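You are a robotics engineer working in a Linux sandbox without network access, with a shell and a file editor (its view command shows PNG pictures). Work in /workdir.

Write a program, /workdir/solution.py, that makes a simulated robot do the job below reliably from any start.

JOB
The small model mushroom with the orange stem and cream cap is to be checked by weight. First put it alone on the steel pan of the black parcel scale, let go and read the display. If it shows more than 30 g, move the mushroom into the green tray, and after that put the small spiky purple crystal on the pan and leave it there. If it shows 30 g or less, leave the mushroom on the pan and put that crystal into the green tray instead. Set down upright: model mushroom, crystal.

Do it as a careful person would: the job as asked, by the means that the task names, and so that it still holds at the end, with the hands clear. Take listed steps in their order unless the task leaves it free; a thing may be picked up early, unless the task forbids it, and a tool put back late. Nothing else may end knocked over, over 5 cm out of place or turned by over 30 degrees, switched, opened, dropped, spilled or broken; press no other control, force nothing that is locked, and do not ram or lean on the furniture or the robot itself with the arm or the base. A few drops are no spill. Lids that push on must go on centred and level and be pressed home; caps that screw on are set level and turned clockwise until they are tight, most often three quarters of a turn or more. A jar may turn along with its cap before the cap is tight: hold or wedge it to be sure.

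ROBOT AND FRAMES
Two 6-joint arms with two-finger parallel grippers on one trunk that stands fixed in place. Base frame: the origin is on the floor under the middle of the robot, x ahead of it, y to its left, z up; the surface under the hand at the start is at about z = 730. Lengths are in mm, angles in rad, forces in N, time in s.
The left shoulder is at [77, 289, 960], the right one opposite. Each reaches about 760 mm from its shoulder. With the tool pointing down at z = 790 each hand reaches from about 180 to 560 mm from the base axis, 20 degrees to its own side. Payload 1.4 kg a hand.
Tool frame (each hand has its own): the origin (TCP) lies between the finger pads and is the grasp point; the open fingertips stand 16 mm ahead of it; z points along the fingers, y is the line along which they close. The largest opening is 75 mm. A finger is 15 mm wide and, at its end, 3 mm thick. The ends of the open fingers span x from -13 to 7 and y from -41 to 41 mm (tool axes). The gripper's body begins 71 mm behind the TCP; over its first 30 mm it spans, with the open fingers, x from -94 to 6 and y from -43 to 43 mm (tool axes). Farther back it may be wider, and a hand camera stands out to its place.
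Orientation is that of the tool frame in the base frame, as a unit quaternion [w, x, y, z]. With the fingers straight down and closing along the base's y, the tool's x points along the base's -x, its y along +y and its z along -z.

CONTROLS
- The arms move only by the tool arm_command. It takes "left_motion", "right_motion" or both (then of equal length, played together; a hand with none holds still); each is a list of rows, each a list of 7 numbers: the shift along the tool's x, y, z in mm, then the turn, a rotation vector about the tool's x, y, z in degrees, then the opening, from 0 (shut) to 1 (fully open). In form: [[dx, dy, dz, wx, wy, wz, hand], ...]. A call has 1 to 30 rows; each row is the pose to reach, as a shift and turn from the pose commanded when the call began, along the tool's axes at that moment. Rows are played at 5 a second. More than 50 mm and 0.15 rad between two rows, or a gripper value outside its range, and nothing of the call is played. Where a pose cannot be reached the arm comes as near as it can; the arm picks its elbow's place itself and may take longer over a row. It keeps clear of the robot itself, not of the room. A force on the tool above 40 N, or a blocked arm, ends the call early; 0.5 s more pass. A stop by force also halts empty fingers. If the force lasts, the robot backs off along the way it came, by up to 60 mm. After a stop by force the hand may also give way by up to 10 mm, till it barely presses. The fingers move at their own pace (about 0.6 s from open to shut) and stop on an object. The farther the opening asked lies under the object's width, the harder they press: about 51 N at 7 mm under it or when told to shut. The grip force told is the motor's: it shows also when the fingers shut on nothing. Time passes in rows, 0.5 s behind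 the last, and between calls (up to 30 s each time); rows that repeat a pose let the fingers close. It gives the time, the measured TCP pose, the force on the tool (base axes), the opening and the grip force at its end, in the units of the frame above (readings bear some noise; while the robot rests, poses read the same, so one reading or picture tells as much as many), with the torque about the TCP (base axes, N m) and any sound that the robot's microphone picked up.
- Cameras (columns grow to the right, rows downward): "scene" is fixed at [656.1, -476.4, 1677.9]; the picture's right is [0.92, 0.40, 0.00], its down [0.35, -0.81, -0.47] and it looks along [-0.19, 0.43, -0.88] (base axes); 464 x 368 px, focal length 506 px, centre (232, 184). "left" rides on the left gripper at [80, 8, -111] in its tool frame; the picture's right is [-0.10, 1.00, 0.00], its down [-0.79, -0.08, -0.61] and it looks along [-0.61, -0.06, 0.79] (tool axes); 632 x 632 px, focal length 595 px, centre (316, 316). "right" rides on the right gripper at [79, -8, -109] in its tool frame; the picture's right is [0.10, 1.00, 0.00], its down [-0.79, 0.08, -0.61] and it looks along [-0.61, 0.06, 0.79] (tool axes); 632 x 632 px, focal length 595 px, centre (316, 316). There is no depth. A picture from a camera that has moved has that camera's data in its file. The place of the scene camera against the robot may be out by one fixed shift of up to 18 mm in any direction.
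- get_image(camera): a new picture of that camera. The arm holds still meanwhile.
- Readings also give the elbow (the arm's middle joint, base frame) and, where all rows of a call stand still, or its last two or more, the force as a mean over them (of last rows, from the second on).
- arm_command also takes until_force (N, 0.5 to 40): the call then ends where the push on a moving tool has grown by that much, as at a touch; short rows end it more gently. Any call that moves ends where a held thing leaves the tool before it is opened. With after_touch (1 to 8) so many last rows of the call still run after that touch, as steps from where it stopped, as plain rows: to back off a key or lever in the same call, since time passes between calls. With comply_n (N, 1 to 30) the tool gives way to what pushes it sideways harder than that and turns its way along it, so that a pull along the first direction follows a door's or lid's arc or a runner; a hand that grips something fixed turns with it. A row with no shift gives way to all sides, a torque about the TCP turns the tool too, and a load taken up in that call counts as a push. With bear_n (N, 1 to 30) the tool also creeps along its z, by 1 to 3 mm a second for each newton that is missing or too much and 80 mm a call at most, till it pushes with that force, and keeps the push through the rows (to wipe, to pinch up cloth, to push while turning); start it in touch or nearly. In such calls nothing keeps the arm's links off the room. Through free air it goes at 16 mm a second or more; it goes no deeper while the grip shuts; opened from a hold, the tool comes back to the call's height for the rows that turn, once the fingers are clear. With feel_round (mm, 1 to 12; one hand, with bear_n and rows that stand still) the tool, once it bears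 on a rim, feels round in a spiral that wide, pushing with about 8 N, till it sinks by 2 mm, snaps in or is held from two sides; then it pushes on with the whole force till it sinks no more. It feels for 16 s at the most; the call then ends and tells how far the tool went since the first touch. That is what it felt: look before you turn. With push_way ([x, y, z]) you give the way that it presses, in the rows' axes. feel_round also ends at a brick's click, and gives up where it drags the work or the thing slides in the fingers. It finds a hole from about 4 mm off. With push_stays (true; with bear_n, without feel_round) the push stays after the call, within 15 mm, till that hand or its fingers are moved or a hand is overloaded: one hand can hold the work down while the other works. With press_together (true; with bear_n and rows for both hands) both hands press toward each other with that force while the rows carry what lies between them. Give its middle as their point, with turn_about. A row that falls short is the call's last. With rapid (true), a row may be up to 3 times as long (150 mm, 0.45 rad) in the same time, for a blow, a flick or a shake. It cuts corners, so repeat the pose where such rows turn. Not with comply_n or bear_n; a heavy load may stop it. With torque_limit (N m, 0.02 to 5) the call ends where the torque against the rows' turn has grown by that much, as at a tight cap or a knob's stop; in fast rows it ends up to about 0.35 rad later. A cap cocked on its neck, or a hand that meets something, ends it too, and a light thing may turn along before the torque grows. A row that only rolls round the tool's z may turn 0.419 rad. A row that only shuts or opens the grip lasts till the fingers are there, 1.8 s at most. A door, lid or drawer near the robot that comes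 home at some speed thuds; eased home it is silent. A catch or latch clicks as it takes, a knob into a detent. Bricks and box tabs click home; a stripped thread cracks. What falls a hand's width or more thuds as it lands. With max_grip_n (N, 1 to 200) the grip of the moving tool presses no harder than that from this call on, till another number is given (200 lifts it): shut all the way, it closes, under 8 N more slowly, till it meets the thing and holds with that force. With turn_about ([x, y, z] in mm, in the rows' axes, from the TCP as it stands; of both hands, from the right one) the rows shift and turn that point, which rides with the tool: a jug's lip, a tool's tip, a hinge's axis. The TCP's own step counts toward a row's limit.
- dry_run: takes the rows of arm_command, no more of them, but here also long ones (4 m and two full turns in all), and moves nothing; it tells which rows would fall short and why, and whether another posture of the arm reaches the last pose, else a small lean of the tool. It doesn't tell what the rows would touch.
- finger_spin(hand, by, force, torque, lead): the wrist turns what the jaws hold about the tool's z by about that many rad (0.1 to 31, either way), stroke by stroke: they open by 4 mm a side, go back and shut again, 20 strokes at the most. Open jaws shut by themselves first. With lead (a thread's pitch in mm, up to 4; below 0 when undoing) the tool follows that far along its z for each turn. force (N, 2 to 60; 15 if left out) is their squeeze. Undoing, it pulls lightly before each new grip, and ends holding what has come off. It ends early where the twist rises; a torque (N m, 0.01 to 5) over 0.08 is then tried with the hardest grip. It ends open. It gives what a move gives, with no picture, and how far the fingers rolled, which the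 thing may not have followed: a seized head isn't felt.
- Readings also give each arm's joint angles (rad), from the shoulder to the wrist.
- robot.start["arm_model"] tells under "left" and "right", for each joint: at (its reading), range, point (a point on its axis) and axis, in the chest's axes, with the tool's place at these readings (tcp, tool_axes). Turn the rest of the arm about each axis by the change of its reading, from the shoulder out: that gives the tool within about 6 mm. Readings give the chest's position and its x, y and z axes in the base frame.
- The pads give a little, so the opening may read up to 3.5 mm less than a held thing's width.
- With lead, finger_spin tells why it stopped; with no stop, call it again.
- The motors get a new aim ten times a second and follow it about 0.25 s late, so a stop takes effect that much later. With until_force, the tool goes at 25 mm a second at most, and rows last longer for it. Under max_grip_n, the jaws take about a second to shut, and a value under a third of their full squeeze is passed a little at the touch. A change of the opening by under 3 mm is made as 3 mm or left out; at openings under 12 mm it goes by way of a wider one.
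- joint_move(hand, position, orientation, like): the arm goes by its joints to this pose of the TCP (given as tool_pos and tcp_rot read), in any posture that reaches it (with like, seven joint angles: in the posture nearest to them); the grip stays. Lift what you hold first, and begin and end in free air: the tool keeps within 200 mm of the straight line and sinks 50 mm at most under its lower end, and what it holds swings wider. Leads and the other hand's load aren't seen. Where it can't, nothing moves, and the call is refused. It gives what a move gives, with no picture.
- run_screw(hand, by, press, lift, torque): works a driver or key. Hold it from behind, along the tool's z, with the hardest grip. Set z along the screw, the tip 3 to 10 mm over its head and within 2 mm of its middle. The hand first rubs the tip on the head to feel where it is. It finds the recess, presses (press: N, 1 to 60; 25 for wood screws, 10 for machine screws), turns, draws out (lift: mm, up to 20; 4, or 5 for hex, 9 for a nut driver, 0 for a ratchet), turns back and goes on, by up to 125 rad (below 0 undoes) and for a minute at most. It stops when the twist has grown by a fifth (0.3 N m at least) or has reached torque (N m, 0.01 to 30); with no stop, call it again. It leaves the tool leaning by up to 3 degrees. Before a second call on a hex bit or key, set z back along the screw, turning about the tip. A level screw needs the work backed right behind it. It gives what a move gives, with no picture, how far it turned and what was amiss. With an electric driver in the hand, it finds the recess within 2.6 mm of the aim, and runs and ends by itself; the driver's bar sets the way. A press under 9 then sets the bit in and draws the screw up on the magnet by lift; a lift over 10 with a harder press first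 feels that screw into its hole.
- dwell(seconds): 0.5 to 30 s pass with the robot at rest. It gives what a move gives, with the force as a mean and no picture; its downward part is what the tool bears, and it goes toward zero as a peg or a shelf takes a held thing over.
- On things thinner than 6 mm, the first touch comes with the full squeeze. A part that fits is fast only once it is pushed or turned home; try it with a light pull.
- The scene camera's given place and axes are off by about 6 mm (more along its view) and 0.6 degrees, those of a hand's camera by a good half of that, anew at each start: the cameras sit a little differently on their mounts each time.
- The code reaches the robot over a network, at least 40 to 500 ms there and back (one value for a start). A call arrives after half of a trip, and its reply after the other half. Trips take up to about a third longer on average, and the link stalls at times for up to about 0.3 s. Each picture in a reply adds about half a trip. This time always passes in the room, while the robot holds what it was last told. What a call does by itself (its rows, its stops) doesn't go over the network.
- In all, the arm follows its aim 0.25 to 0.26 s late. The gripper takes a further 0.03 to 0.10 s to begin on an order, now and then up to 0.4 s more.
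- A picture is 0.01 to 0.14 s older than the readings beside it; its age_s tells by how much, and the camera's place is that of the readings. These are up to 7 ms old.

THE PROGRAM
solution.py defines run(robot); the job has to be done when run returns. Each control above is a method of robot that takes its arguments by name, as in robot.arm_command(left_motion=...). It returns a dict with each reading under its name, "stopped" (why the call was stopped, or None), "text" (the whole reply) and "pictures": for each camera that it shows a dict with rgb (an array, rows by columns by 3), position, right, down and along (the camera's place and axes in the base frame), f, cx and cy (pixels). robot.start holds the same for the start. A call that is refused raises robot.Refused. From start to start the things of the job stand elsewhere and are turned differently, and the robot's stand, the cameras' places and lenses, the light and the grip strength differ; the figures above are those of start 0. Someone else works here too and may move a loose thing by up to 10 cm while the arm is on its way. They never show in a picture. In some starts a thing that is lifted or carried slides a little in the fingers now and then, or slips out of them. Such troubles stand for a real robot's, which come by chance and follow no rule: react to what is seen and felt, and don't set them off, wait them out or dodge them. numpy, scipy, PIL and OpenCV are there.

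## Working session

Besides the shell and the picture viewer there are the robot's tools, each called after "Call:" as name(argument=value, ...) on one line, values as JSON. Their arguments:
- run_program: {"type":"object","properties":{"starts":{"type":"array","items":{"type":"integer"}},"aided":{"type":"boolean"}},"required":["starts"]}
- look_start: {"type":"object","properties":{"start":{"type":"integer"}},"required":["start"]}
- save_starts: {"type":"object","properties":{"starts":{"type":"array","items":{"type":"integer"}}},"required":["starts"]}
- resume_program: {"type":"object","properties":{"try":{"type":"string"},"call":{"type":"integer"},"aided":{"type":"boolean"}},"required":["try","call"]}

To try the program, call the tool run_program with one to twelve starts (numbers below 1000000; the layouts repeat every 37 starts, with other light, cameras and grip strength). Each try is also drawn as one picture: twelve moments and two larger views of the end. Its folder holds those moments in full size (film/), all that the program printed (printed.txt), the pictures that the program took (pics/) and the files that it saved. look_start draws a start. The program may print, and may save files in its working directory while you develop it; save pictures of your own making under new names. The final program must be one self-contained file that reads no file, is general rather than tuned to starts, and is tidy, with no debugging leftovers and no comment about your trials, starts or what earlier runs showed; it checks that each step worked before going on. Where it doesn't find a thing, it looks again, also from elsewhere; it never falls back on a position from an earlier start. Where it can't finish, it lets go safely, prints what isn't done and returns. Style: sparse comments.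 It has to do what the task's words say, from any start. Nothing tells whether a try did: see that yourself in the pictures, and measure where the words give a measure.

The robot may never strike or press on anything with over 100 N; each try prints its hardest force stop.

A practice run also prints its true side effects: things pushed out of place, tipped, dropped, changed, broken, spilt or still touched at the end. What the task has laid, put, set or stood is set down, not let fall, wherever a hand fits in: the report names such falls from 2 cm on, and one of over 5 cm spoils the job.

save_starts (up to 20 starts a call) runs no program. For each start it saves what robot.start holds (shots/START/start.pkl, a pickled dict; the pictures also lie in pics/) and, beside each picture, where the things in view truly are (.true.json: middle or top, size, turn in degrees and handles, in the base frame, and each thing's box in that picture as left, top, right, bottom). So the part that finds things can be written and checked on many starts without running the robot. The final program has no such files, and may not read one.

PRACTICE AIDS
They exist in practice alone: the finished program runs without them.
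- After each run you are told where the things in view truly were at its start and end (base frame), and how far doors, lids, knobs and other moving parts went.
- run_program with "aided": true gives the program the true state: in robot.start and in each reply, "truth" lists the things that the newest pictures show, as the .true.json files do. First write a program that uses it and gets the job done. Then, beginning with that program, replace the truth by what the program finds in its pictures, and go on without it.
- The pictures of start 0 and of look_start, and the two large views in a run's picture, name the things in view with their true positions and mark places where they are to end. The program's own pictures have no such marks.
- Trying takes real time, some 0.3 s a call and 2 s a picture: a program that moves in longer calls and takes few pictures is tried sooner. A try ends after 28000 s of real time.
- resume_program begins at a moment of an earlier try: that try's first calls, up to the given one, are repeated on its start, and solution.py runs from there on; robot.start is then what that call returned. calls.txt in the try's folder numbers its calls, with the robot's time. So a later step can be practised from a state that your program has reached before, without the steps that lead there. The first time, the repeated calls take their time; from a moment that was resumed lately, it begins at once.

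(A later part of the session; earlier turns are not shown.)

View /workdir/view/a.png

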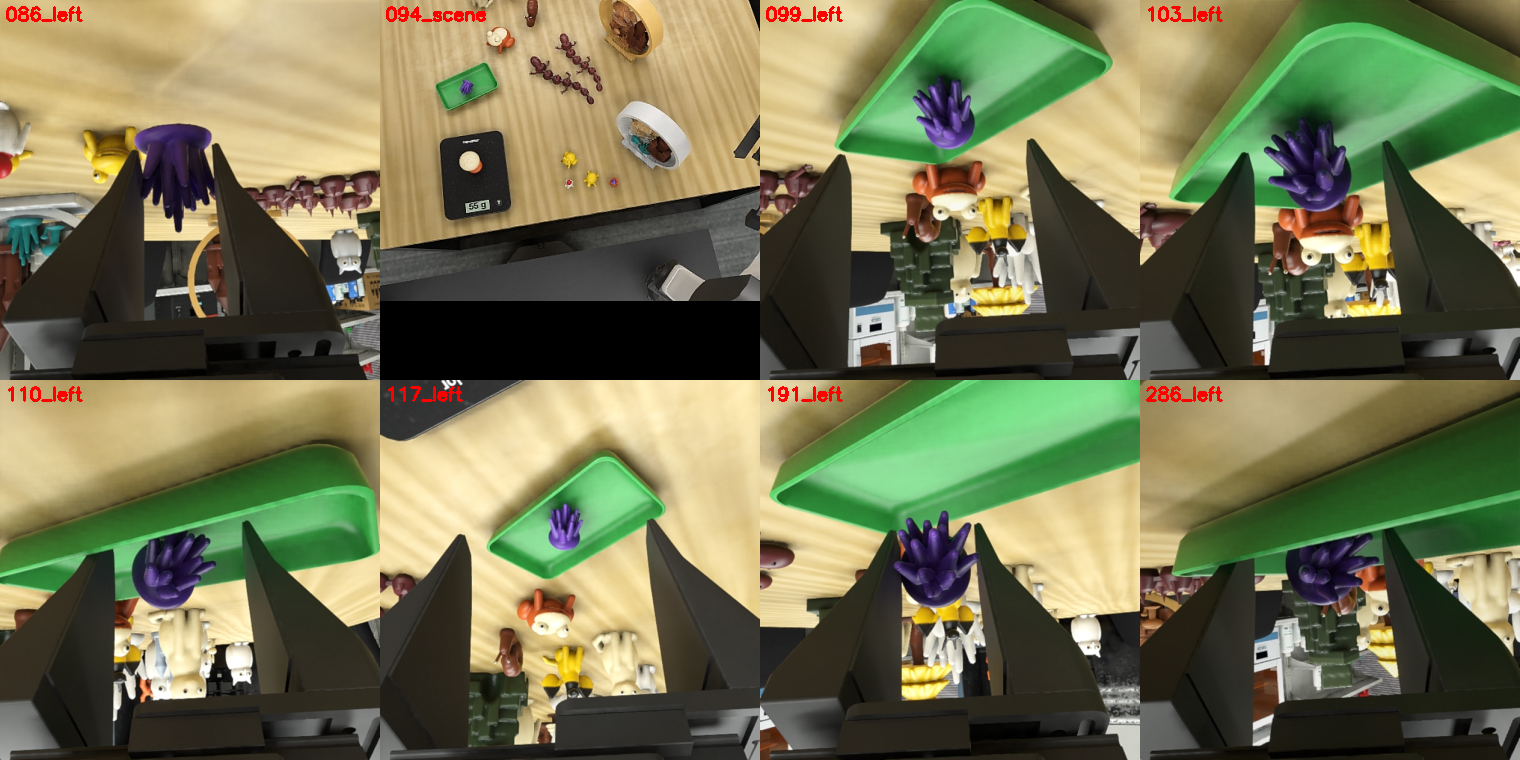

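```bash
cd /workdir && wc -l src/*.py && cat src/1_base.py && cat dev/build.py dev/dbg.py
```

```text
  199 src/1_base.py
  410 src/2_view.py
  397 src/3_arm.py
  413 src/4_job.py
 1419 total
"""Weighs the model mushroom on the parcel scale, then sorts it and the crystal by the reading.

Places are kept in the scene camera's frame (mm), and each arm is registered to it on the scale.
A tool state is [x, y, z, heading, bank, tilt]; a positive tilt points the fingers forward.
"""

from collections import namedtuple
from dataclasses import dataclass
from itertools import product

import cv2
import numpy as np
from numpy.linalg import norm
from scipy import ndimage
from scipy.optimize import least_squares, minimize
from scipy.sparse.csgraph import dijkstra
from scipy.spatial.transform import Rotation

UP = np.array([0.0, 0.0, 1.0])
TABLE = 730.0
PAN = TABLE + 18
TRAY_FLOOR = TABLE + 4
TRAY_RIM = TABLE + 20
OVERHEAD = TABLE + 280
CARRY = TABLE + 42
OPEN, AJAR = 75.0, 66.0
SCALE_SIZE = (219, 169)
TRAY_SIZE = (160, 90)
PAN_SIZE = (140, 146)
PAN_MIDDLE = 18
DISPLAY_MIDDLE = -86
TRUNK_FRONT, TRUNK_TOP = 130, 920
DEEP_SEAT, TIP_SEAT = np.array([-12.0, 0, -7]), np.array([-6.0, 0, 3])
LIMIT_G = 30
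GRIP_N = 25
REGRIP_COST = 6


class Trouble(Exception):
    """A step did not work."""


# ---------------------------------------------------------------- geometry

def turn(vector):
    return cv2.Rodrigues(np.asarray(vector, float))[0]


def rotation_vector(rot):
    return Rotation.from_matrix(rot).as_rotvec()


def wrap(angles):
    return (angles + np.pi) % (2 * np.pi) - np.pi


def excess(value, limit, step):
    return (np.maximum(value - limit, 0) / step) ** 2


def unit(vector):
    return vector / norm(vector)


def level(heading):
    return np.stack([np.cos(heading), np.sin(heading), np.zeros_like(heading)], -1)


def angle(a, b):
    return np.arctan2(norm(np.cross(a, b)), a @ b)


def swing(a, b):
    """Rotation vector that turns direction a into direction b."""
    axis = np.cross(a, b)
    return axis / (norm(axis) + 1e-12) * angle(a, b)


def frames(states):
    angles = states[..., 3:].reshape(-1, 3) * [1, 1, -1]
    rot = Rotation.from_euler("ZXY", angles).as_matrix() * [-1, 1, -1]
    return rot.reshape(states.shape[:-1] + (3, 3))


def state_of(point, rot):
    return np.r_[point, Rotation.from_matrix(rot * [-1, 1, -1]).as_euler("ZXY") * [1, 1, -1]]


def moved(states, shift):
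    states = np.array(states, float)
    states[..., :3] += shift
    return states


def span(a, b):
    return np.maximum(norm((a - b)[..., :3], axis=-1), 280 * norm((a - b)[..., 3:], axis=-1))


def slab(size, corner, z):
    way = level(np.radians(np.add.outer([0, 90, 180, 270], np.linspace(0.01, 89.99, 6)).ravel()))
    return np.sign(way) * (np.array([*size, 0]) / 2 - corner) + corner * way + z * UP


def lathe(profile, sides=32):
    way = level(np.linspace(0, 2 * np.pi, sides, endpoint=False))
    return np.vstack([radius * way + z * UP for radius, z in profile])


def spheroid(radius, half_height, z):
    angles = np.linspace(np.arcsin(max(-0.995, -z / half_height)), 1.47, 15)
    return lathe(zip(radius * np.cos(angles), z + half_height * np.sin(angles)), 40)


class Place(namedtuple("Place", "x y yaw")):
    """Where a flat-bottomed thing stands."""

    def to_room(self, points):
        return np.asarray(points, float) @ turn(UP * self.yaw).T + [self.x, self.y, 0]

    def to_own(self, points):
        return (points - [self.x, self.y, 0]) @ turn(UP * self.yaw)

    def beyond(self, points, size):
        over = np.abs(self.to_own(points)[..., :2]) - np.array(size) / 2
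        return norm(np.maximum(over, 0), axis=-1) + np.minimum(over.max(-1), 0)


Pose = namedtuple("Pose", "foot axis")
Load = namedtuple("Load", "kind pose bias")


@dataclass(eq=False)
class Kind:
    """A thing's shape round its own axis, and how it is gripped."""

    name: str
    colour: str
    foot: np.ndarray
    body: np.ndarray
    cap: np.ndarray
    radius: float
    height: float
    lying_slope: float
    grip: float
    opening: float
    widths: tuple
    rise: float
    slant: float

    def envelope(self, pose, spare=0.0):
        return posed(lathe([(self.radius + spare, -spare), (self.radius + spare, self.height + spare)], 8), pose)


MUSHROOM = Kind(
    "mushroom", "orange", foot=spheroid(19.5, 5, 2), body=lathe([(9.5, 5), (7.5, 36)]), cap=spheroid(25.2, 14, 46),
    radius=25, height=61, lying_slope=0.13, grip=45, opening=75, widths=(30, 58), rise=56, slant=0.2)
CRYSTAL = Kind(
    "crystal", "purple", foot=spheroid(15.6, 4.5, 3), body=lathe([(10, 5), (15, 22), (5, 39)]), cap=None,
    radius=17, height=42, lying_slope=0.0, grip=22, opening=54, widths=(8, 39), rise=50, slant=0.0)

SCALE_SHAPE = slab(SCALE_SIZE, 20, PAN - 0.5)
TRAY_SHAPE = np.vstack([slab(TRAY_SIZE, 11, TRAY_RIM), slab((151, 81), 11, TABLE + 6)])
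RING_RADIUS, RING_WIDTH, RING_MIDDLE = 95, 50, TABLE + 103
RING_SHAPE = lathe([(RING_RADIUS, -RING_WIDTH / 2), (RING_RADIUS, RING_WIDTH / 2)])[:, [0, 2, 1]] + RING_MIDDLE * UP


def posed(shape, pose):
    return shape @ turn(swing(UP, pose.axis)).T + pose.foot


def grip_point(kind, pose):
    return pose.foot + kind.grip * pose.axis


def stands(pose):
    return angle(pose.axis, UP) < 0.6


def lying_axes(kind, count):
    return level(np.arange(count) * 2 * np.pi / count) * np.cos(kind.lying_slope) + np.sin(kind.lying_slope) * UP


def resting(kind, point, axis):
    """The pose with this axis on a surface, at a point of it."""
    return Pose(point + UP * kind.foot[:, 0].max() * norm(axis[:2]), axis)


def seated(kind, pose, states):
    """These states, shifted so that the thing lies in the middle of the pads, as deep as the surface allows."""
    seat = DEEP_SEAT if kind is MUSHROOM and stands(pose) else TIP_SEAT
    return moved(states, grip_point(kind, pose) - frames(states) @ seat - states[..., :3])


def stand_off(kind, states):
    """States above and behind these grips, with the fingers over the thing's top and all of it in view."""
    back = kind.rise * np.tan(np.clip(states[..., 5:] + kind.slant, -0.3, 0.98))
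    return moved(states, kind.rise * UP - back * level(states[..., 3]))


import glob,sys
s=''.join(open(f).read() for f in sorted(glob.glob('/workdir/src/*.py'))).replace('@GLYPHS@',open('/workdir/dev/glyphs.txt').read()).rstrip()+'\n'
open('/workdir/dev/main.py','w').write(s)
for a in sys.argv[1:]:
    if a!='final': s+='\n\n'+open(f'/workdir/dev/{a}.py').read()
if sys.argv[1:]: open('/workdir/solution.py','w').write(s)
# ---- development wrapper
import pickle, time, traceback
np.set_printoptions(precision=1, suppress=True, linewidth=200)
_F = None; _T = {}; _S = dict(t=0, n=0, pic=0)
def log(*a):
    print('%5.1f #%d' % (_S['t'], _S['n']), *a, file=_F, flush=True)
def st(s): return np.r_[s[:3], np.degrees(s[3:])]
def ps(p): return None if p is None else (p.foot, np.degrees(p.axis[:2]))
def tru(k):
    t = _T.get('model ' + k.name); return t and (t['centre'], t['tilt'])
class _Spy:
    def __init__(s, r): s.r = r; s.start = r.start; s.Refused = r.Refused; s.note(r.start)
    def note(s, r):
        _S['t'] = r.get('time_s', _S['t'])
        for t in (r.get('truth') or [])[::-1]:
            o = _T.get(t['name']); _T[t['name']] = t
            if o and 'centre' in t and t['name'] not in ('model mushroom', 'model crystal', 'jointed lizard') and 130 > norm(np.subtract(o['centre'], t['centre'])) > 1.5: log('MOVED', t['name'], o['centre'], t['centre'])
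        return r
    def arm_command(s, **k):
        _S['n'] += 1; r = s.note(s.r.arm_command(**k))
        if r['stopped']: log('STOPPED', r['stopped'])
        if 'hear' in r['text'] or 'sound' in r['text']: log('SOUND', [l for l in r['text'].splitlines() if 'hear' in l or 'sound' in l])
        return r
    def get_image(s, **k):
        _S['n'] += 1; return s.note(s.r.get_image(**k))
def _wrap(owner, name, fmt):
    f = owner[name] if isinstance(owner, dict) else getattr(owner, name)
    def g(*a, **k):
        try: r = f(*a, **k)
        except Trouble as e:
            log(name, 'TROUBLE', e); raise
        log(name, *fmt(r, *a, **k)); return r
    if isinstance(owner, dict): owner[name] = g
    else: setattr(owner, name, g)
G = globals()
_wrap(Arm, 'follow', lambda r, a, w, p: (a.side[0], 'to', st(w[-1]), 'err', st(a.state - w[-1]), 'lead', a.aim[0] - a.point, 'w', a.width))
_wrap(Arm, 'route', lambda r, a, g: (st(r[0]), st(r[1]), 'cost', a.cost(np.linspace(np.array([a.state, r[0], r[1]]), np.array(r), 16)).max(0)))
_wrap(Arm, 'nudge', lambda r, a, d: (d, a.state[:3]))
_wrap(Arm, 'grip', lambda r, a, o: (o, a.width, a.state[:3]))
_wrap(Job, 'survey', lambda r, j: (np.array(j.room.scale), np.array(j.room.tray), [(_T[n]['centre'], _T[n]['yaw']) for n in ('parcel scale', 'finished parts tray') if n in _T]))
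_wrap(Job, 'calibrate', lambda r, j, a: (a.side, np.array(j.room.tray), 'eye', len(a.tips), a.true_eye() - a.eye))
_al = Arm.align
def _align(a, **k):
    s = a.state; r = _al(a, **k); log('align', a.side, r, st(a.state - s), np.degrees(a.errors[:6]), a.errors[6:]); return r
Arm.align = _align
_wrap(Arm, 'correct_height', lambda r, a, d: (round(d, 1),))
_wrap(Job, 'measure', lambda r, j, v, k, e, w: (k.name, ps(r), 'exp', e.foot, 'true', tru(k)))
_wrap(Job, 'check_hold', lambda r, j, a: ('grip in tool', grip_point(*a.load[:2]), 'axis', np.degrees(frames(a.state) @ a.load[1].axis)[:2], 'foot', a.state[:3] + frames(a.state) @ a.load[1].foot, 'true', tru(a.load[0])))
_wrap(Job, 'candidates', lambda r, j, v, k: (k.name, [p.foot for p in r]))
for _n in ('pick', 'place', 'locate', 'bring'): _wrap(Job, _n, lambda *a, **k: ('ok',))
_wrap(G, 'find_ring', lambda r, *a: (r and np.array(r) * [1, 1, 57.3] - np.array(_S['job'].room.scale) * [1, 1, 0] - [0, -455, 38],))
_wrap(G, 'read_face', lambda r, f: (r,))
_wrap(G, 'display_face', lambda r, *a: (r is not None,))
_wrap(G, 'cheapest_move', lambda r, *a: (round(r[0], 1), r[1] and (r[1].arm.side, st(r[1].pick), st(r[1].drop))))
_run = run; _Job = Job.__init__
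def _init(s, r): _Job(s, r); _S['job'] = s
Job.__init__ = _init
def run(robot):
    global _F
    _F = open('log.txt', 'w'); t0 = time.process_time()
    try: _run(_Spy(robot))
    except Exception: traceback.print_exc(file=_F); print(traceback.format_exc()[-600:])
    room = _S['job'].room
    if room.layers:
        im = np.full(room.GRID.shape, 255, np.uint8)
        for (d, top), c in zip(room.layers, (120, 0)): im[d == 0] = c
        for sh in room.shapes(0) + ([room.ring.to_room(RING_SHAPE)] if room.ring else []):
            p = ((sh - room.GRID[0, 0])[:, 1::-1] / 4); cv2.polylines(im, [np.int32(p[hull(p)])], True, (0, 0, 255))
        cv2.imwrite('map.png', im[::-1, ::-1])
    log('cpu', time.process_time() - t0); _F.close()
```

```bash
cd /workdir && cat src/2_view.py
```

```text
# ---------------------------------------------------------------- pictures

def morph(mask, operation, radius):
    kernel = cv2.getStructuringElement(cv2.MORPH_ELLIPSE, (2 * radius + 1, 2 * radius + 1))
    return cv2.morphologyEx(mask.astype(np.uint8), operation, kernel) > 0


def contours(mask, least=0):
    found = cv2.findContours(mask.astype(np.uint8), cv2.RETR_EXTERNAL, cv2.CHAIN_APPROX_NONE)[0]
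    return sorted((c[:, 0] for c in found if cv2.contourArea(c) >= least), key=cv2.contourArea, reverse=True)


def hull(pixels):
    return cv2.convexHull(pixels.astype(np.float32), returnPoints=False)[:, 0]


def paint(canvas, pixels, value=1):
    corners = np.clip(pixels[hull(pixels)], -4000, 4000)
    cv2.fillConvexPoly(canvas, np.round(corners * 8).astype(np.int32), value, shift=3)
    return canvas


def outward(corners):
    sides = np.roll(corners, -1, axis=0) - corners
    return sides[:, ::-1] * [1, -1] / (norm(sides, axis=1, keepdims=True) + 1e-9)


def outside(pixels, probes):
    """Signed distance of the probes from the convex outline of the pixels."""
    corners = pixels[hull(pixels)]
    normals = outward(corners)
    return (probes @ normals.T - np.sum(normals * corners, axis=1)).max(axis=1)


def sample(image, pixels, fill=0.0):
    return cv2.remap(image.astype(np.float32), pixels.astype(np.float32), None, cv2.INTER_LINEAR, borderValue=fill)


def unhidden(pixels):
    """How many pixels a point lies inside the part of a hand picture that open fingers leave free."""
    u, v = pixels[..., 0], pixels[..., 1]
    ahead = np.minimum(np.minimum(u, 631 - u), 225 - v)
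    between = np.minimum(np.minimum(u - 190, 445 - u), 495 - v)
    return np.minimum(v, np.maximum(ahead, between))


class View:
    """A picture with its camera. Colours are taken relative to the wood of the table."""

    def __init__(self, picture, wood=None):
        self.rgb = np.ascontiguousarray(picture["rgb"], np.uint8)
        self.position = np.array(picture["position"], float)
        self.rot = Rotation.from_matrix(np.array([picture[k] for k in ("right", "down", "along")]).T).as_matrix()
        self.f = picture["f"]
        self.centre = np.array([picture["cx"], picture["cy"]]) - 0.5
        self.smooth = cv2.GaussianBlur(self.rgb.astype(np.float32), (0, 0), 0.8)
        log = np.log(self.smooth + 10)
        tan = cv2.inRange(cv2.cvtColor(self.rgb, cv2.COLOR_RGB2HSV), (13, 40, 70), (33, 160, 255)) > 0
        if wood is None or tan.mean() > 0.12:
            wood = np.median(log[tan] if tan.any() else log.reshape(-1, 3), axis=0)
        self.reference = wood
        log -= wood
        self.light = light = log[..., 1]
        red, blue = log[..., 0] - light, log[..., 2] - light
        self.wood = (abs(red - 0.02) < 0.13) & (abs(blue + 0.08) < 0.28) & (light > -1.2)
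        self.grey = (abs(red + 0.12) < 0.18) & (abs(blue - 0.39) < 0.22)
        self.white = self.grey & (blue > 0.26) & (light > -0.15)
        self.cream = (abs(red + 0.08) < 0.11) & (abs(blue - 0.22) < 0.13) & (light > 0.05)
        self.green = (red < -0.35) & (blue < 0.12) & (light > -1.5)
        self.purple = (blue > 0.6) & (red > -0.05) & (blue - red > 0.45)
        self.orange = (red > 0.36) & (blue < 0.02)

    def project(self, points):
        local = (points - self.position) @ self.rot
        return self.f * local[..., :2] / np.maximum(local[..., 2:], 5) + self.centre

    def ray(self, pixels):
        flat = (np.asarray(pixels, float) - self.centre) / self.f
        return np.concatenate([flat, np.ones_like(flat[..., :1])], axis=-1) @ self.rot.T

    def on_plane(self, pixels, z):
        rays = self.ray(pixels)
        return self.position + rays * (z - self.position[2]) / np.minimum(rays[..., 2:], -1e-3)

    def blank(self):
        return np.zeros(self.light.shape, np.uint8)

    def table(self):
        patches = contours(morph(self.wood, cv2.MORPH_OPEN, 3), 2500)
        return paint(self.blank(), np.vstack(patches)) > 0 if patches else self.blank() > 0

    def covered(self, shapes):
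        canvas = self.blank()
        for shape in shapes:
            paint(canvas, self.project(shape))
        return canvas > 0

    def footprints(self, mask, z):
        return [self.on_plane(c, z)[:, :2].astype(np.float32) for c in contours(mask, 12)]


# ---------------------------------------------------------------- finding things from above

def find_box(view, mask, size, z):
    for outline in view.footprints(mask, z):
        middle, sides, degrees = cv2.minAreaRect(outline)
        fits = np.allclose(sorted(sides, reverse=True), size, atol=13)
        if fits and cv2.contourArea(outline) > 0.88 * sides[0] * sides[1]:
            return Place(*middle, np.radians(degrees + (0 if sides[0] > sides[1] else 90)))
    return None


def find_tray(view):
    return find_box(view, morph(view.green, cv2.MORPH_CLOSE, 1), TRAY_SIZE, TRAY_RIM - 4)


def find_scale(view):
    dark = view.grey & (view.light < -0.5) & morph(view.table(), cv2.MORPH_ERODE, 2)
    dark = ndimage.binary_fill_holes(morph(dark, cv2.MORPH_CLOSE, 1))
    place = find_box(view, morph(dark, cv2.MORPH_OPEN, 5), SCALE_SIZE, PAN)
    if place is None:
        return None
    window = slab((16, 50), 7, PAN) + [DISPLAY_MIDDLE, 0, 0]
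    both = (place, place._replace(yaw=place.yaw - np.pi))
    return max(both, key=lambda p: sample(view.light, view.project(p.to_room(window))[None]).mean())


def shifted(view, shape, others, colour=None):
    """Whether table shows where the shape should be, or its colour shows well outside it."""
    inside = view.covered([shape])
    bare = view.wood & morph(inside, cv2.MORPH_ERODE, 3) & ~view.covered(others)
    stray = 0 if colour is None else np.sum(colour & morph(inside, cv2.MORPH_DILATE, 30) & ~morph(inside, cv2.MORPH_DILATE, 4))
    return bare.sum() + stray > 0.06 * inside.sum()


def spot(view, kind):
    """Grip points of the blobs in a picture from above that may be this thing, likeliest first."""
    z = TABLE + kind.grip + 3
    found = []
    if kind is CRYSTAL:
        for outline in view.footprints(morph(view.purple, cv2.MORPH_CLOSE, 1), z):
            found.append((0.7 * abs(np.log(cv2.contourArea(cv2.convexHull(outline)) / 620)), outline))
    else:
        ground = cv2.medianBlur(view.rgb[..., 2].copy(), int(view.f / 16) * 2 + 1)
        caps = morph(view.cream & (view.smooth[..., 2] > 1.24 * ground), cv2.MORPH_OPEN, 2)
        stems = view.on_plane(np.argwhere(view.orange)[:, ::-1], z)[:, :2]
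        pixel = ((view.position[2] - z) / view.f) ** 2
        for outline in view.footprints(caps, z):
            middle, sides, _ = cv2.minAreaRect(outline)
            stem = pixel * np.sum(norm(stems - middle, axis=1) < 62)
            ragged = abs(cv2.contourArea(outline) / (np.pi / 4 * sides[0] * sides[1]) - 1)
            lying = 0.2 + abs(min(sides) - 29) / 25 + (stem < 250)
            flaw = abs(max(sides) - 50) / 25 + min(abs(min(sides) - 48) / 25, lying)
            found.append((flaw + 2 * ragged + max(0, stem - 1100) / 1000, outline))
    found.sort(key=lambda item: item[0])
    return [np.r_[cv2.minAreaRect(outline)[0], z] for flaw, outline in found if flaw < 0.7]


def find_ring(views, near):
    """Place of the tall white ring, from its outline in weighted views."""
    maps, seeds = [], []
    for view, ignore, weight in views:
        white = morph(view.white & ~ignore, cv2.MORPH_OPEN, 3)
        wood = view.wood.astype(np.uint8)
        for outline in contours(white, 150)[:3]:
            paint(wood, outline, 0)
            seeds.append(view.on_plane(outline.mean(axis=0), RING_MIDDLE + 30)[:2])
        votes = cv2.resize(np.float32(white) - wood, None, fx=0.5, fy=0.5, interpolation=cv2.INTER_AREA)
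        maps.append((view, votes * weight * (2 * norm(view.position - near) / view.f) ** 2))

    def cost(x):
        shape = Place(x[0], x[1], x[2] / 100).to_room(RING_SHAPE)
        covers = (paint(np.zeros(m.shape, np.uint8), v.project(shape) / 2 - 0.25) for v, m in maps)
        return -sum(float(m[c > 0].sum()) for c, (_, m) in zip(covers, maps))

    steps = (-70, -35, 0, 35, 70)
    starts = [np.array([x + dx, y + dy, yaw]) for x, y in seeds if norm([x, y] - near[:2]) < 420
              for dx in steps for dy in steps for yaw in range(0, 314, 35)]
    fits = [minimize(cost, x, method="Nelder-Mead",
                     options={"initial_simplex": x + 25 * np.eye(4, 3), "xatol": 0.7, "fatol": 20})
            for x in sorted(starts, key=cost)[:8]]
    best = min(fits, key=lambda fit: fit.fun, default=None)
    return Place(best.x[0], best.x[1], best.x[2] / 100) if best is not None and best.fun < -600 else None


# ---------------------------------------------------------------- measuring with a hand camera

def finger_tip(view, expected):
    u, v = np.round(expected).astype(int)
    labels, _ = ndimage.label(((view.light < -0.6) & ~view.orange)[v - 40:v + 70, u - 65:u + 65])
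    finger = labels == np.bincount(labels[-1], minlength=2)[1:].argmax() + 1
    widths = finger.sum(axis=1)
    top = np.argmax(widths >= 3)
    if 3 <= top <= 80 and 13 < widths[top + 10] < 30 and 28 < widths[top + 25] < 48:
        return np.array([u - 65 + np.nonzero(finger[top + 3])[0].mean(), v - 40 + top])
    return None


def register(view, pivot, spread, scale, tray, play):
    """Fits the camera to the outlines of the scale and the tray, which may be off by about play mm.

    Each column of spread is a shift and a turn about the pivot that one unit of error gives.
    Returns the errors, their covariance and the tray's place.
    """
    position, rot = view.position, view.rot

    def border(mask):
        edge = mask & ~morph(mask, cv2.MORPH_ERODE, 1) & morph(view.wood, cv2.MORPH_DILATE, 4)
        pixels = np.argwhere(edge)[::2, ::-1].astype(float)
        return pixels[unhidden(pixels) > 2]

    def nudged(x):
        return Place(*(np.array(tray) + play * x[-3:] * [1, 1, 0.005]))

    def misses(x, edges):
        error = spread @ x[:-3]
        skew = turn(error[3:])
        view.position, view.rot = pivot + skew @ (position - pivot) + error[:3], skew @ rot
        shapes = (scale.to_room(SCALE_SHAPE), nudged(x).to_room(TRAY_SHAPE))
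        return [outside(view.project(shape), pixels) + 1.1 for shape, pixels in zip(shapes, edges)]

    def residuals(x, edges, width):
        off = np.concatenate(misses(x, edges)) / width
        return np.r_[0.5 * off / np.sqrt(1 + off ** 2), x]

    borders = [border(morph(view.grey, cv2.MORPH_OPEN, 3)), border(morph(view.green, cv2.MORPH_OPEN, 2))]
    doubtful = [unit(row) for row in spread[3:] if norm(row) > 0.025]
    fits = []
    for x in [0 * spread[0]] + [sign * row for row in doubtful for sign in (1, -1)]:
        x = np.r_[x, 0, 0, 0]
        for width in (25, 10, 4, 1.5):
            close = [pixels[abs(off) < 3 * width] for pixels, off in zip(borders, misses(x, borders))]
            fit = least_squares(residuals, x, args=(close, width), max_nfev=12)
            x = fit.x
        fits.append(([int(np.sum(abs(off) < 2)) for off in misses(x, borders)], x, fit.jac))
    hits, x, slopes = max(fits, key=lambda item: sum(item[0]) - 2 * item[1] @ item[1])
    view.position, view.rot = position, rot
    if (hits[0] if doubtful else sum(hits)) < 120 or norm(x) > 6:
        return None
    return x[:-3], np.linalg.inv(slopes.T @ slopes)[:-3, :-3], nudged(x)


def match_blob(view, kind, outline, axis):
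    """Pose with this axis whose silhouette covers the blob, and how well it does."""
    size = np.ptp(outline, axis=0).max()
    low = np.maximum(outline.min(axis=0) - 0.5 * size, 0)
    high = np.minimum(outline.max(axis=0) + 0.5 * size, view.light.shape[::-1])
    zoom = 56 / size
    blob = np.zeros(np.ceil((high - low) * zoom).astype(int)[::-1], np.uint8)
    cv2.fillPoly(blob, [np.round((outline - low) * zoom * 8).astype(np.int32)], 1, shift=3)
    middle = np.argwhere(blob).mean(axis=0)[::-1]
    aim, depth = low + middle / zoom, view.f * zoom * np.sqrt(1000 / blob.sum())
    for _ in range(4):
        pose = Pose(view.position + view.ray(aim) * depth - 14 * axis, axis)
        drawn = np.zeros_like(blob)
        parts = [(kind.foot, 1), (kind.body, 1)]
        if kind.cap is not None and (view.position - pose.foot) @ axis > 20:
            parts.append((kind.cap, 0))
        for shape, value in parts:
            paint(drawn, (view.project(posed(shape, pose)) - low) * zoom, value)
        if drawn.sum() < 30:
            return 0.0, pose
        aim = aim + (middle - np.argwhere(drawn).mean(axis=0)[::-1]) / zoom
        depth *= np.sqrt(drawn.sum() / blob.sum())
    return (drawn & blob).sum() / (drawn | blob).sum(), pose


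def rim(view, shape, pose):
    """Points of the shape on its silhouette, their pixels and their outward normals."""
    pixels = view.project(posed(shape, pose))
    order = hull(pixels)
    normals = outward(pixels[order])
    normals += np.roll(normals, 1, axis=0)
    return shape[order], pixels[order], normals / (norm(normals, axis=1, keepdims=True) + 1e-9)


def contrast(view, pixels, normals, step):
    change = sample(view.smooth, pixels + step * normals, np.nan) - sample(view.smooth, pixels - step * normals, np.nan)
    return np.nan_to_num(norm(change, axis=-1))


def find_edges(view, shape, pose, reach, mask):
    _, pixels, normals = rim(view, shape, pose)
    steps = np.arange(-reach, reach + 0.1, 0.5)
    normals = normals[:, None]
    probes = pixels[:, None] + normals * steps[:, None]
    strength = contrast(view, probes, normals, 1) * np.exp(-0.5 * (steps / reach) ** 2)
    if mask is not None:
        strength *= (sample(mask, probes - 3 * normals) > 0.5) & (sample(mask, probes + 3.5 * normals) < 0.5)
    clear = strength.max(axis=1) > 7
    return probes[np.arange(len(probes)), strength.argmax(axis=1)][clear]


def lean_to_cap(view, kind, pose, slack):
    """Leans the pose so that the cap's outline lies on the strongest edges."""
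    points, _, normals = rim(view, kind.cap, pose)
    grid = np.linspace(-1, 1, 25) * (2 + kind.grip * slack)
    shifts = np.stack(np.meshgrid(grid, grid, 2 * grid[::3]), axis=-1).reshape(-1, 3)
    shifts = shifts @ (turn(swing(view.rot[:, 2], unit(grip_point(kind, pose) - view.position))) @ view.rot).T
    pixels = view.project(posed(points, pose) + shifts[:, None])
    score = np.sqrt(np.minimum(contrast(view, pixels, normals, 2), 50)).mean(axis=1)
    shift = shifts[np.argmax(score - 0.01 * (shifts @ pose.axis) ** 2)]
    return Pose(pose.foot + shift, pose.axis)


def support(view, shape, pose, edges, tolerance):
    """The share of the shape's outline that has an edge on it."""
    _, pixels, _ = rim(view, shape, pose)
    return np.sum(abs(outside(pixels, edges)) < tolerance) / len(pixels)


def refine(view, kind, pose, slack):
    """Fits the outlines of foot and cap, and tells how well they fit. The axis may change by about slack (rad)."""
    mask, expected = getattr(view, kind.colour), pose.axis
    across = turn(swing(UP, expected))[:, :2]

    def pose_of(x):
        return Pose(x[:3], unit(expected + across @ x[3:]))

    def residuals(x, parts, start):
        off = np.concatenate([outside(view.project(posed(shape, pose_of(x))), edges) for shape, edges in parts])
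        return np.r_[off / (1 + off ** 2) ** 0.4, x[3:] / slack * 2, (x[:3] - start) / 10]

    def fit(parts, start):
        x = np.r_[start.foot, start.axis @ across / (start.axis @ expected)]
        scales = [1, 1, 1, 0.02, 0.02]
        return pose_of(least_squares(residuals, x, args=(parts, start.foot), x_scale=scales, max_nfev=15).x)

    zoom = view.f / norm(pose.foot - view.position)
    for reach in (4, 2):
        pose = fit([(kind.foot, find_edges(view, kind.foot, pose, max(4, reach * zoom), mask))], pose)
    cap_pose = lean_to_cap(view, kind, pose, slack) if kind.cap is not None else None
    for reach in (1.5, 0.8):
        parts = [(kind.foot, find_edges(view, kind.foot, pose, max(3, reach * zoom), mask))]
        if kind.cap is not None:
            parts.append((kind.cap, find_edges(view, kind.cap, cap_pose, max(3, reach * zoom), None)))
        pose = cap_pose = fit(parts, pose)
    return np.mean([support(view, shape, pose, edges, 0.5 + 0.25 * zoom) for shape, edges in parts]), pose


def sightings(view, kind, expected, within, slack, other_axes):
    """Poses of all that looks like this thing within reach of the expected pose in a hand picture."""
    def scored(overlap, pose, freedom):
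        quality, pose = refine(view, kind, pose, freedom) if overlap > 0.55 else (0.0, pose)
        return overlap + quality, pose

    found = []
    for outline in contours(morph(getattr(view, kind.colour), cv2.MORPH_CLOSE, 2), 150)[:8]:
        if norm(np.cross(unit(view.ray(outline.mean(axis=0))), expected.foot - view.position)) > within + 25:
            continue
        if kind.cap is None:
            outline = outline[hull(outline)]
        fits = [scored(*match_blob(view, kind, outline, expected.axis), slack)]
        if fits[0][0] < 1.38:
            matches = sorted((match_blob(view, kind, outline, axis) for axis in other_axes), key=lambda m: -m[0])
            fits += [(score - 0.15, pose) for score, pose in (scored(*match, 0.25) for match in matches[:3])]
        score, pose = max(fits, key=lambda fit: fit[0])
        if score > 1.12:
            found.append(pose)
    return found


# ---------------------------------------------------------------- the display

DIGITS = """
@GLYPHS@
"""
GLYPHS = [cv2.resize(np.float32([[".:+#".index(c) for c in row] for row in rows]), (44, 64), interpolation=cv2.INTER_CUBIC)
          for rows in zip(*(line.split() for line in DIGITS.strip().splitlines()))]


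def display_face(view, scale):
    """The display window, upright and 240 by 96 pixels, or None where it is not wholly seen."""
    ahead, left = np.meshgrid(np.arange(36, -23, -0.25), np.arange(52, -52, -0.25), indexing="ij")
    points = scale.to_room(np.stack([ahead + DISPLAY_MIDDLE, left, np.full_like(left, PAN)], axis=-1))
    patch = cv2.GaussianBlur(sample(view.rgb[..., 1], view.project(points)), (0, 0), 1)
    dark, bright = np.percentile(patch, [30, 93])
    for outline in contours(patch > (dark + bright) / 2, 18000):
        corners = np.float32([outline[np.argmax(outline @ way)] for way in ((-1, -1), (1, -1), (1, 1), (-1, 1))])
        sides = norm(corners - np.roll(corners, -1, axis=0), axis=1)
        if np.allclose(sides, [243, 96, 243, 96], rtol=0.12):
            warp = cv2.getPerspectiveTransform(corners, np.float32([[0, 0], [239, 0], [239, 95], [0, 95]]))
            return cv2.warpPerspective(patch, warp, (240, 96))
    return None


def read_face(face):
    """The grams shown. The text is centred, so its width tells the number of digits."""
    paper = cv2.blur(np.percentile(face[4:-4], 95, axis=0)[None].astype(np.float32), (31, 1))
    ink = 1 - np.float32(face) / np.maximum(paper, 1)
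    columns = np.nonzero(np.sum(ink[8:-8, 6:-6] > 0.55 * np.percentile(ink, 97), axis=0) > 2)[0]
    if len(columns) == 0:
        return None
    count = int(round((np.ptp(columns) - 66) / 45))
    if not 1 <= count <= 3:
        return None
    zoom = 1.057 if count < 3 else 1.0
    grams = 0
    for i in range(count):
        middle = 120 + 44 * zoom * (i - 0.3 - count / 2)
        warp = np.float32([[zoom, 0, middle - 27.5 * zoom], [0, zoom, 43 - 36.5 * zoom]])
        cell = cv2.warpAffine(ink, warp, (56, 74), flags=cv2.WARP_INVERSE_MAP | cv2.INTER_LINEAR)
        scores = [cv2.matchTemplate(cell, glyph, cv2.TM_CCOEFF_NORMED).max() for glyph in GLYPHS]
        second, best = np.sort(scores)[-2:]
        if best < 0.8 or best - second < 0.03:
            return None
        grams = 10 * grams + int(np.argmax(scores))
    return grams
```

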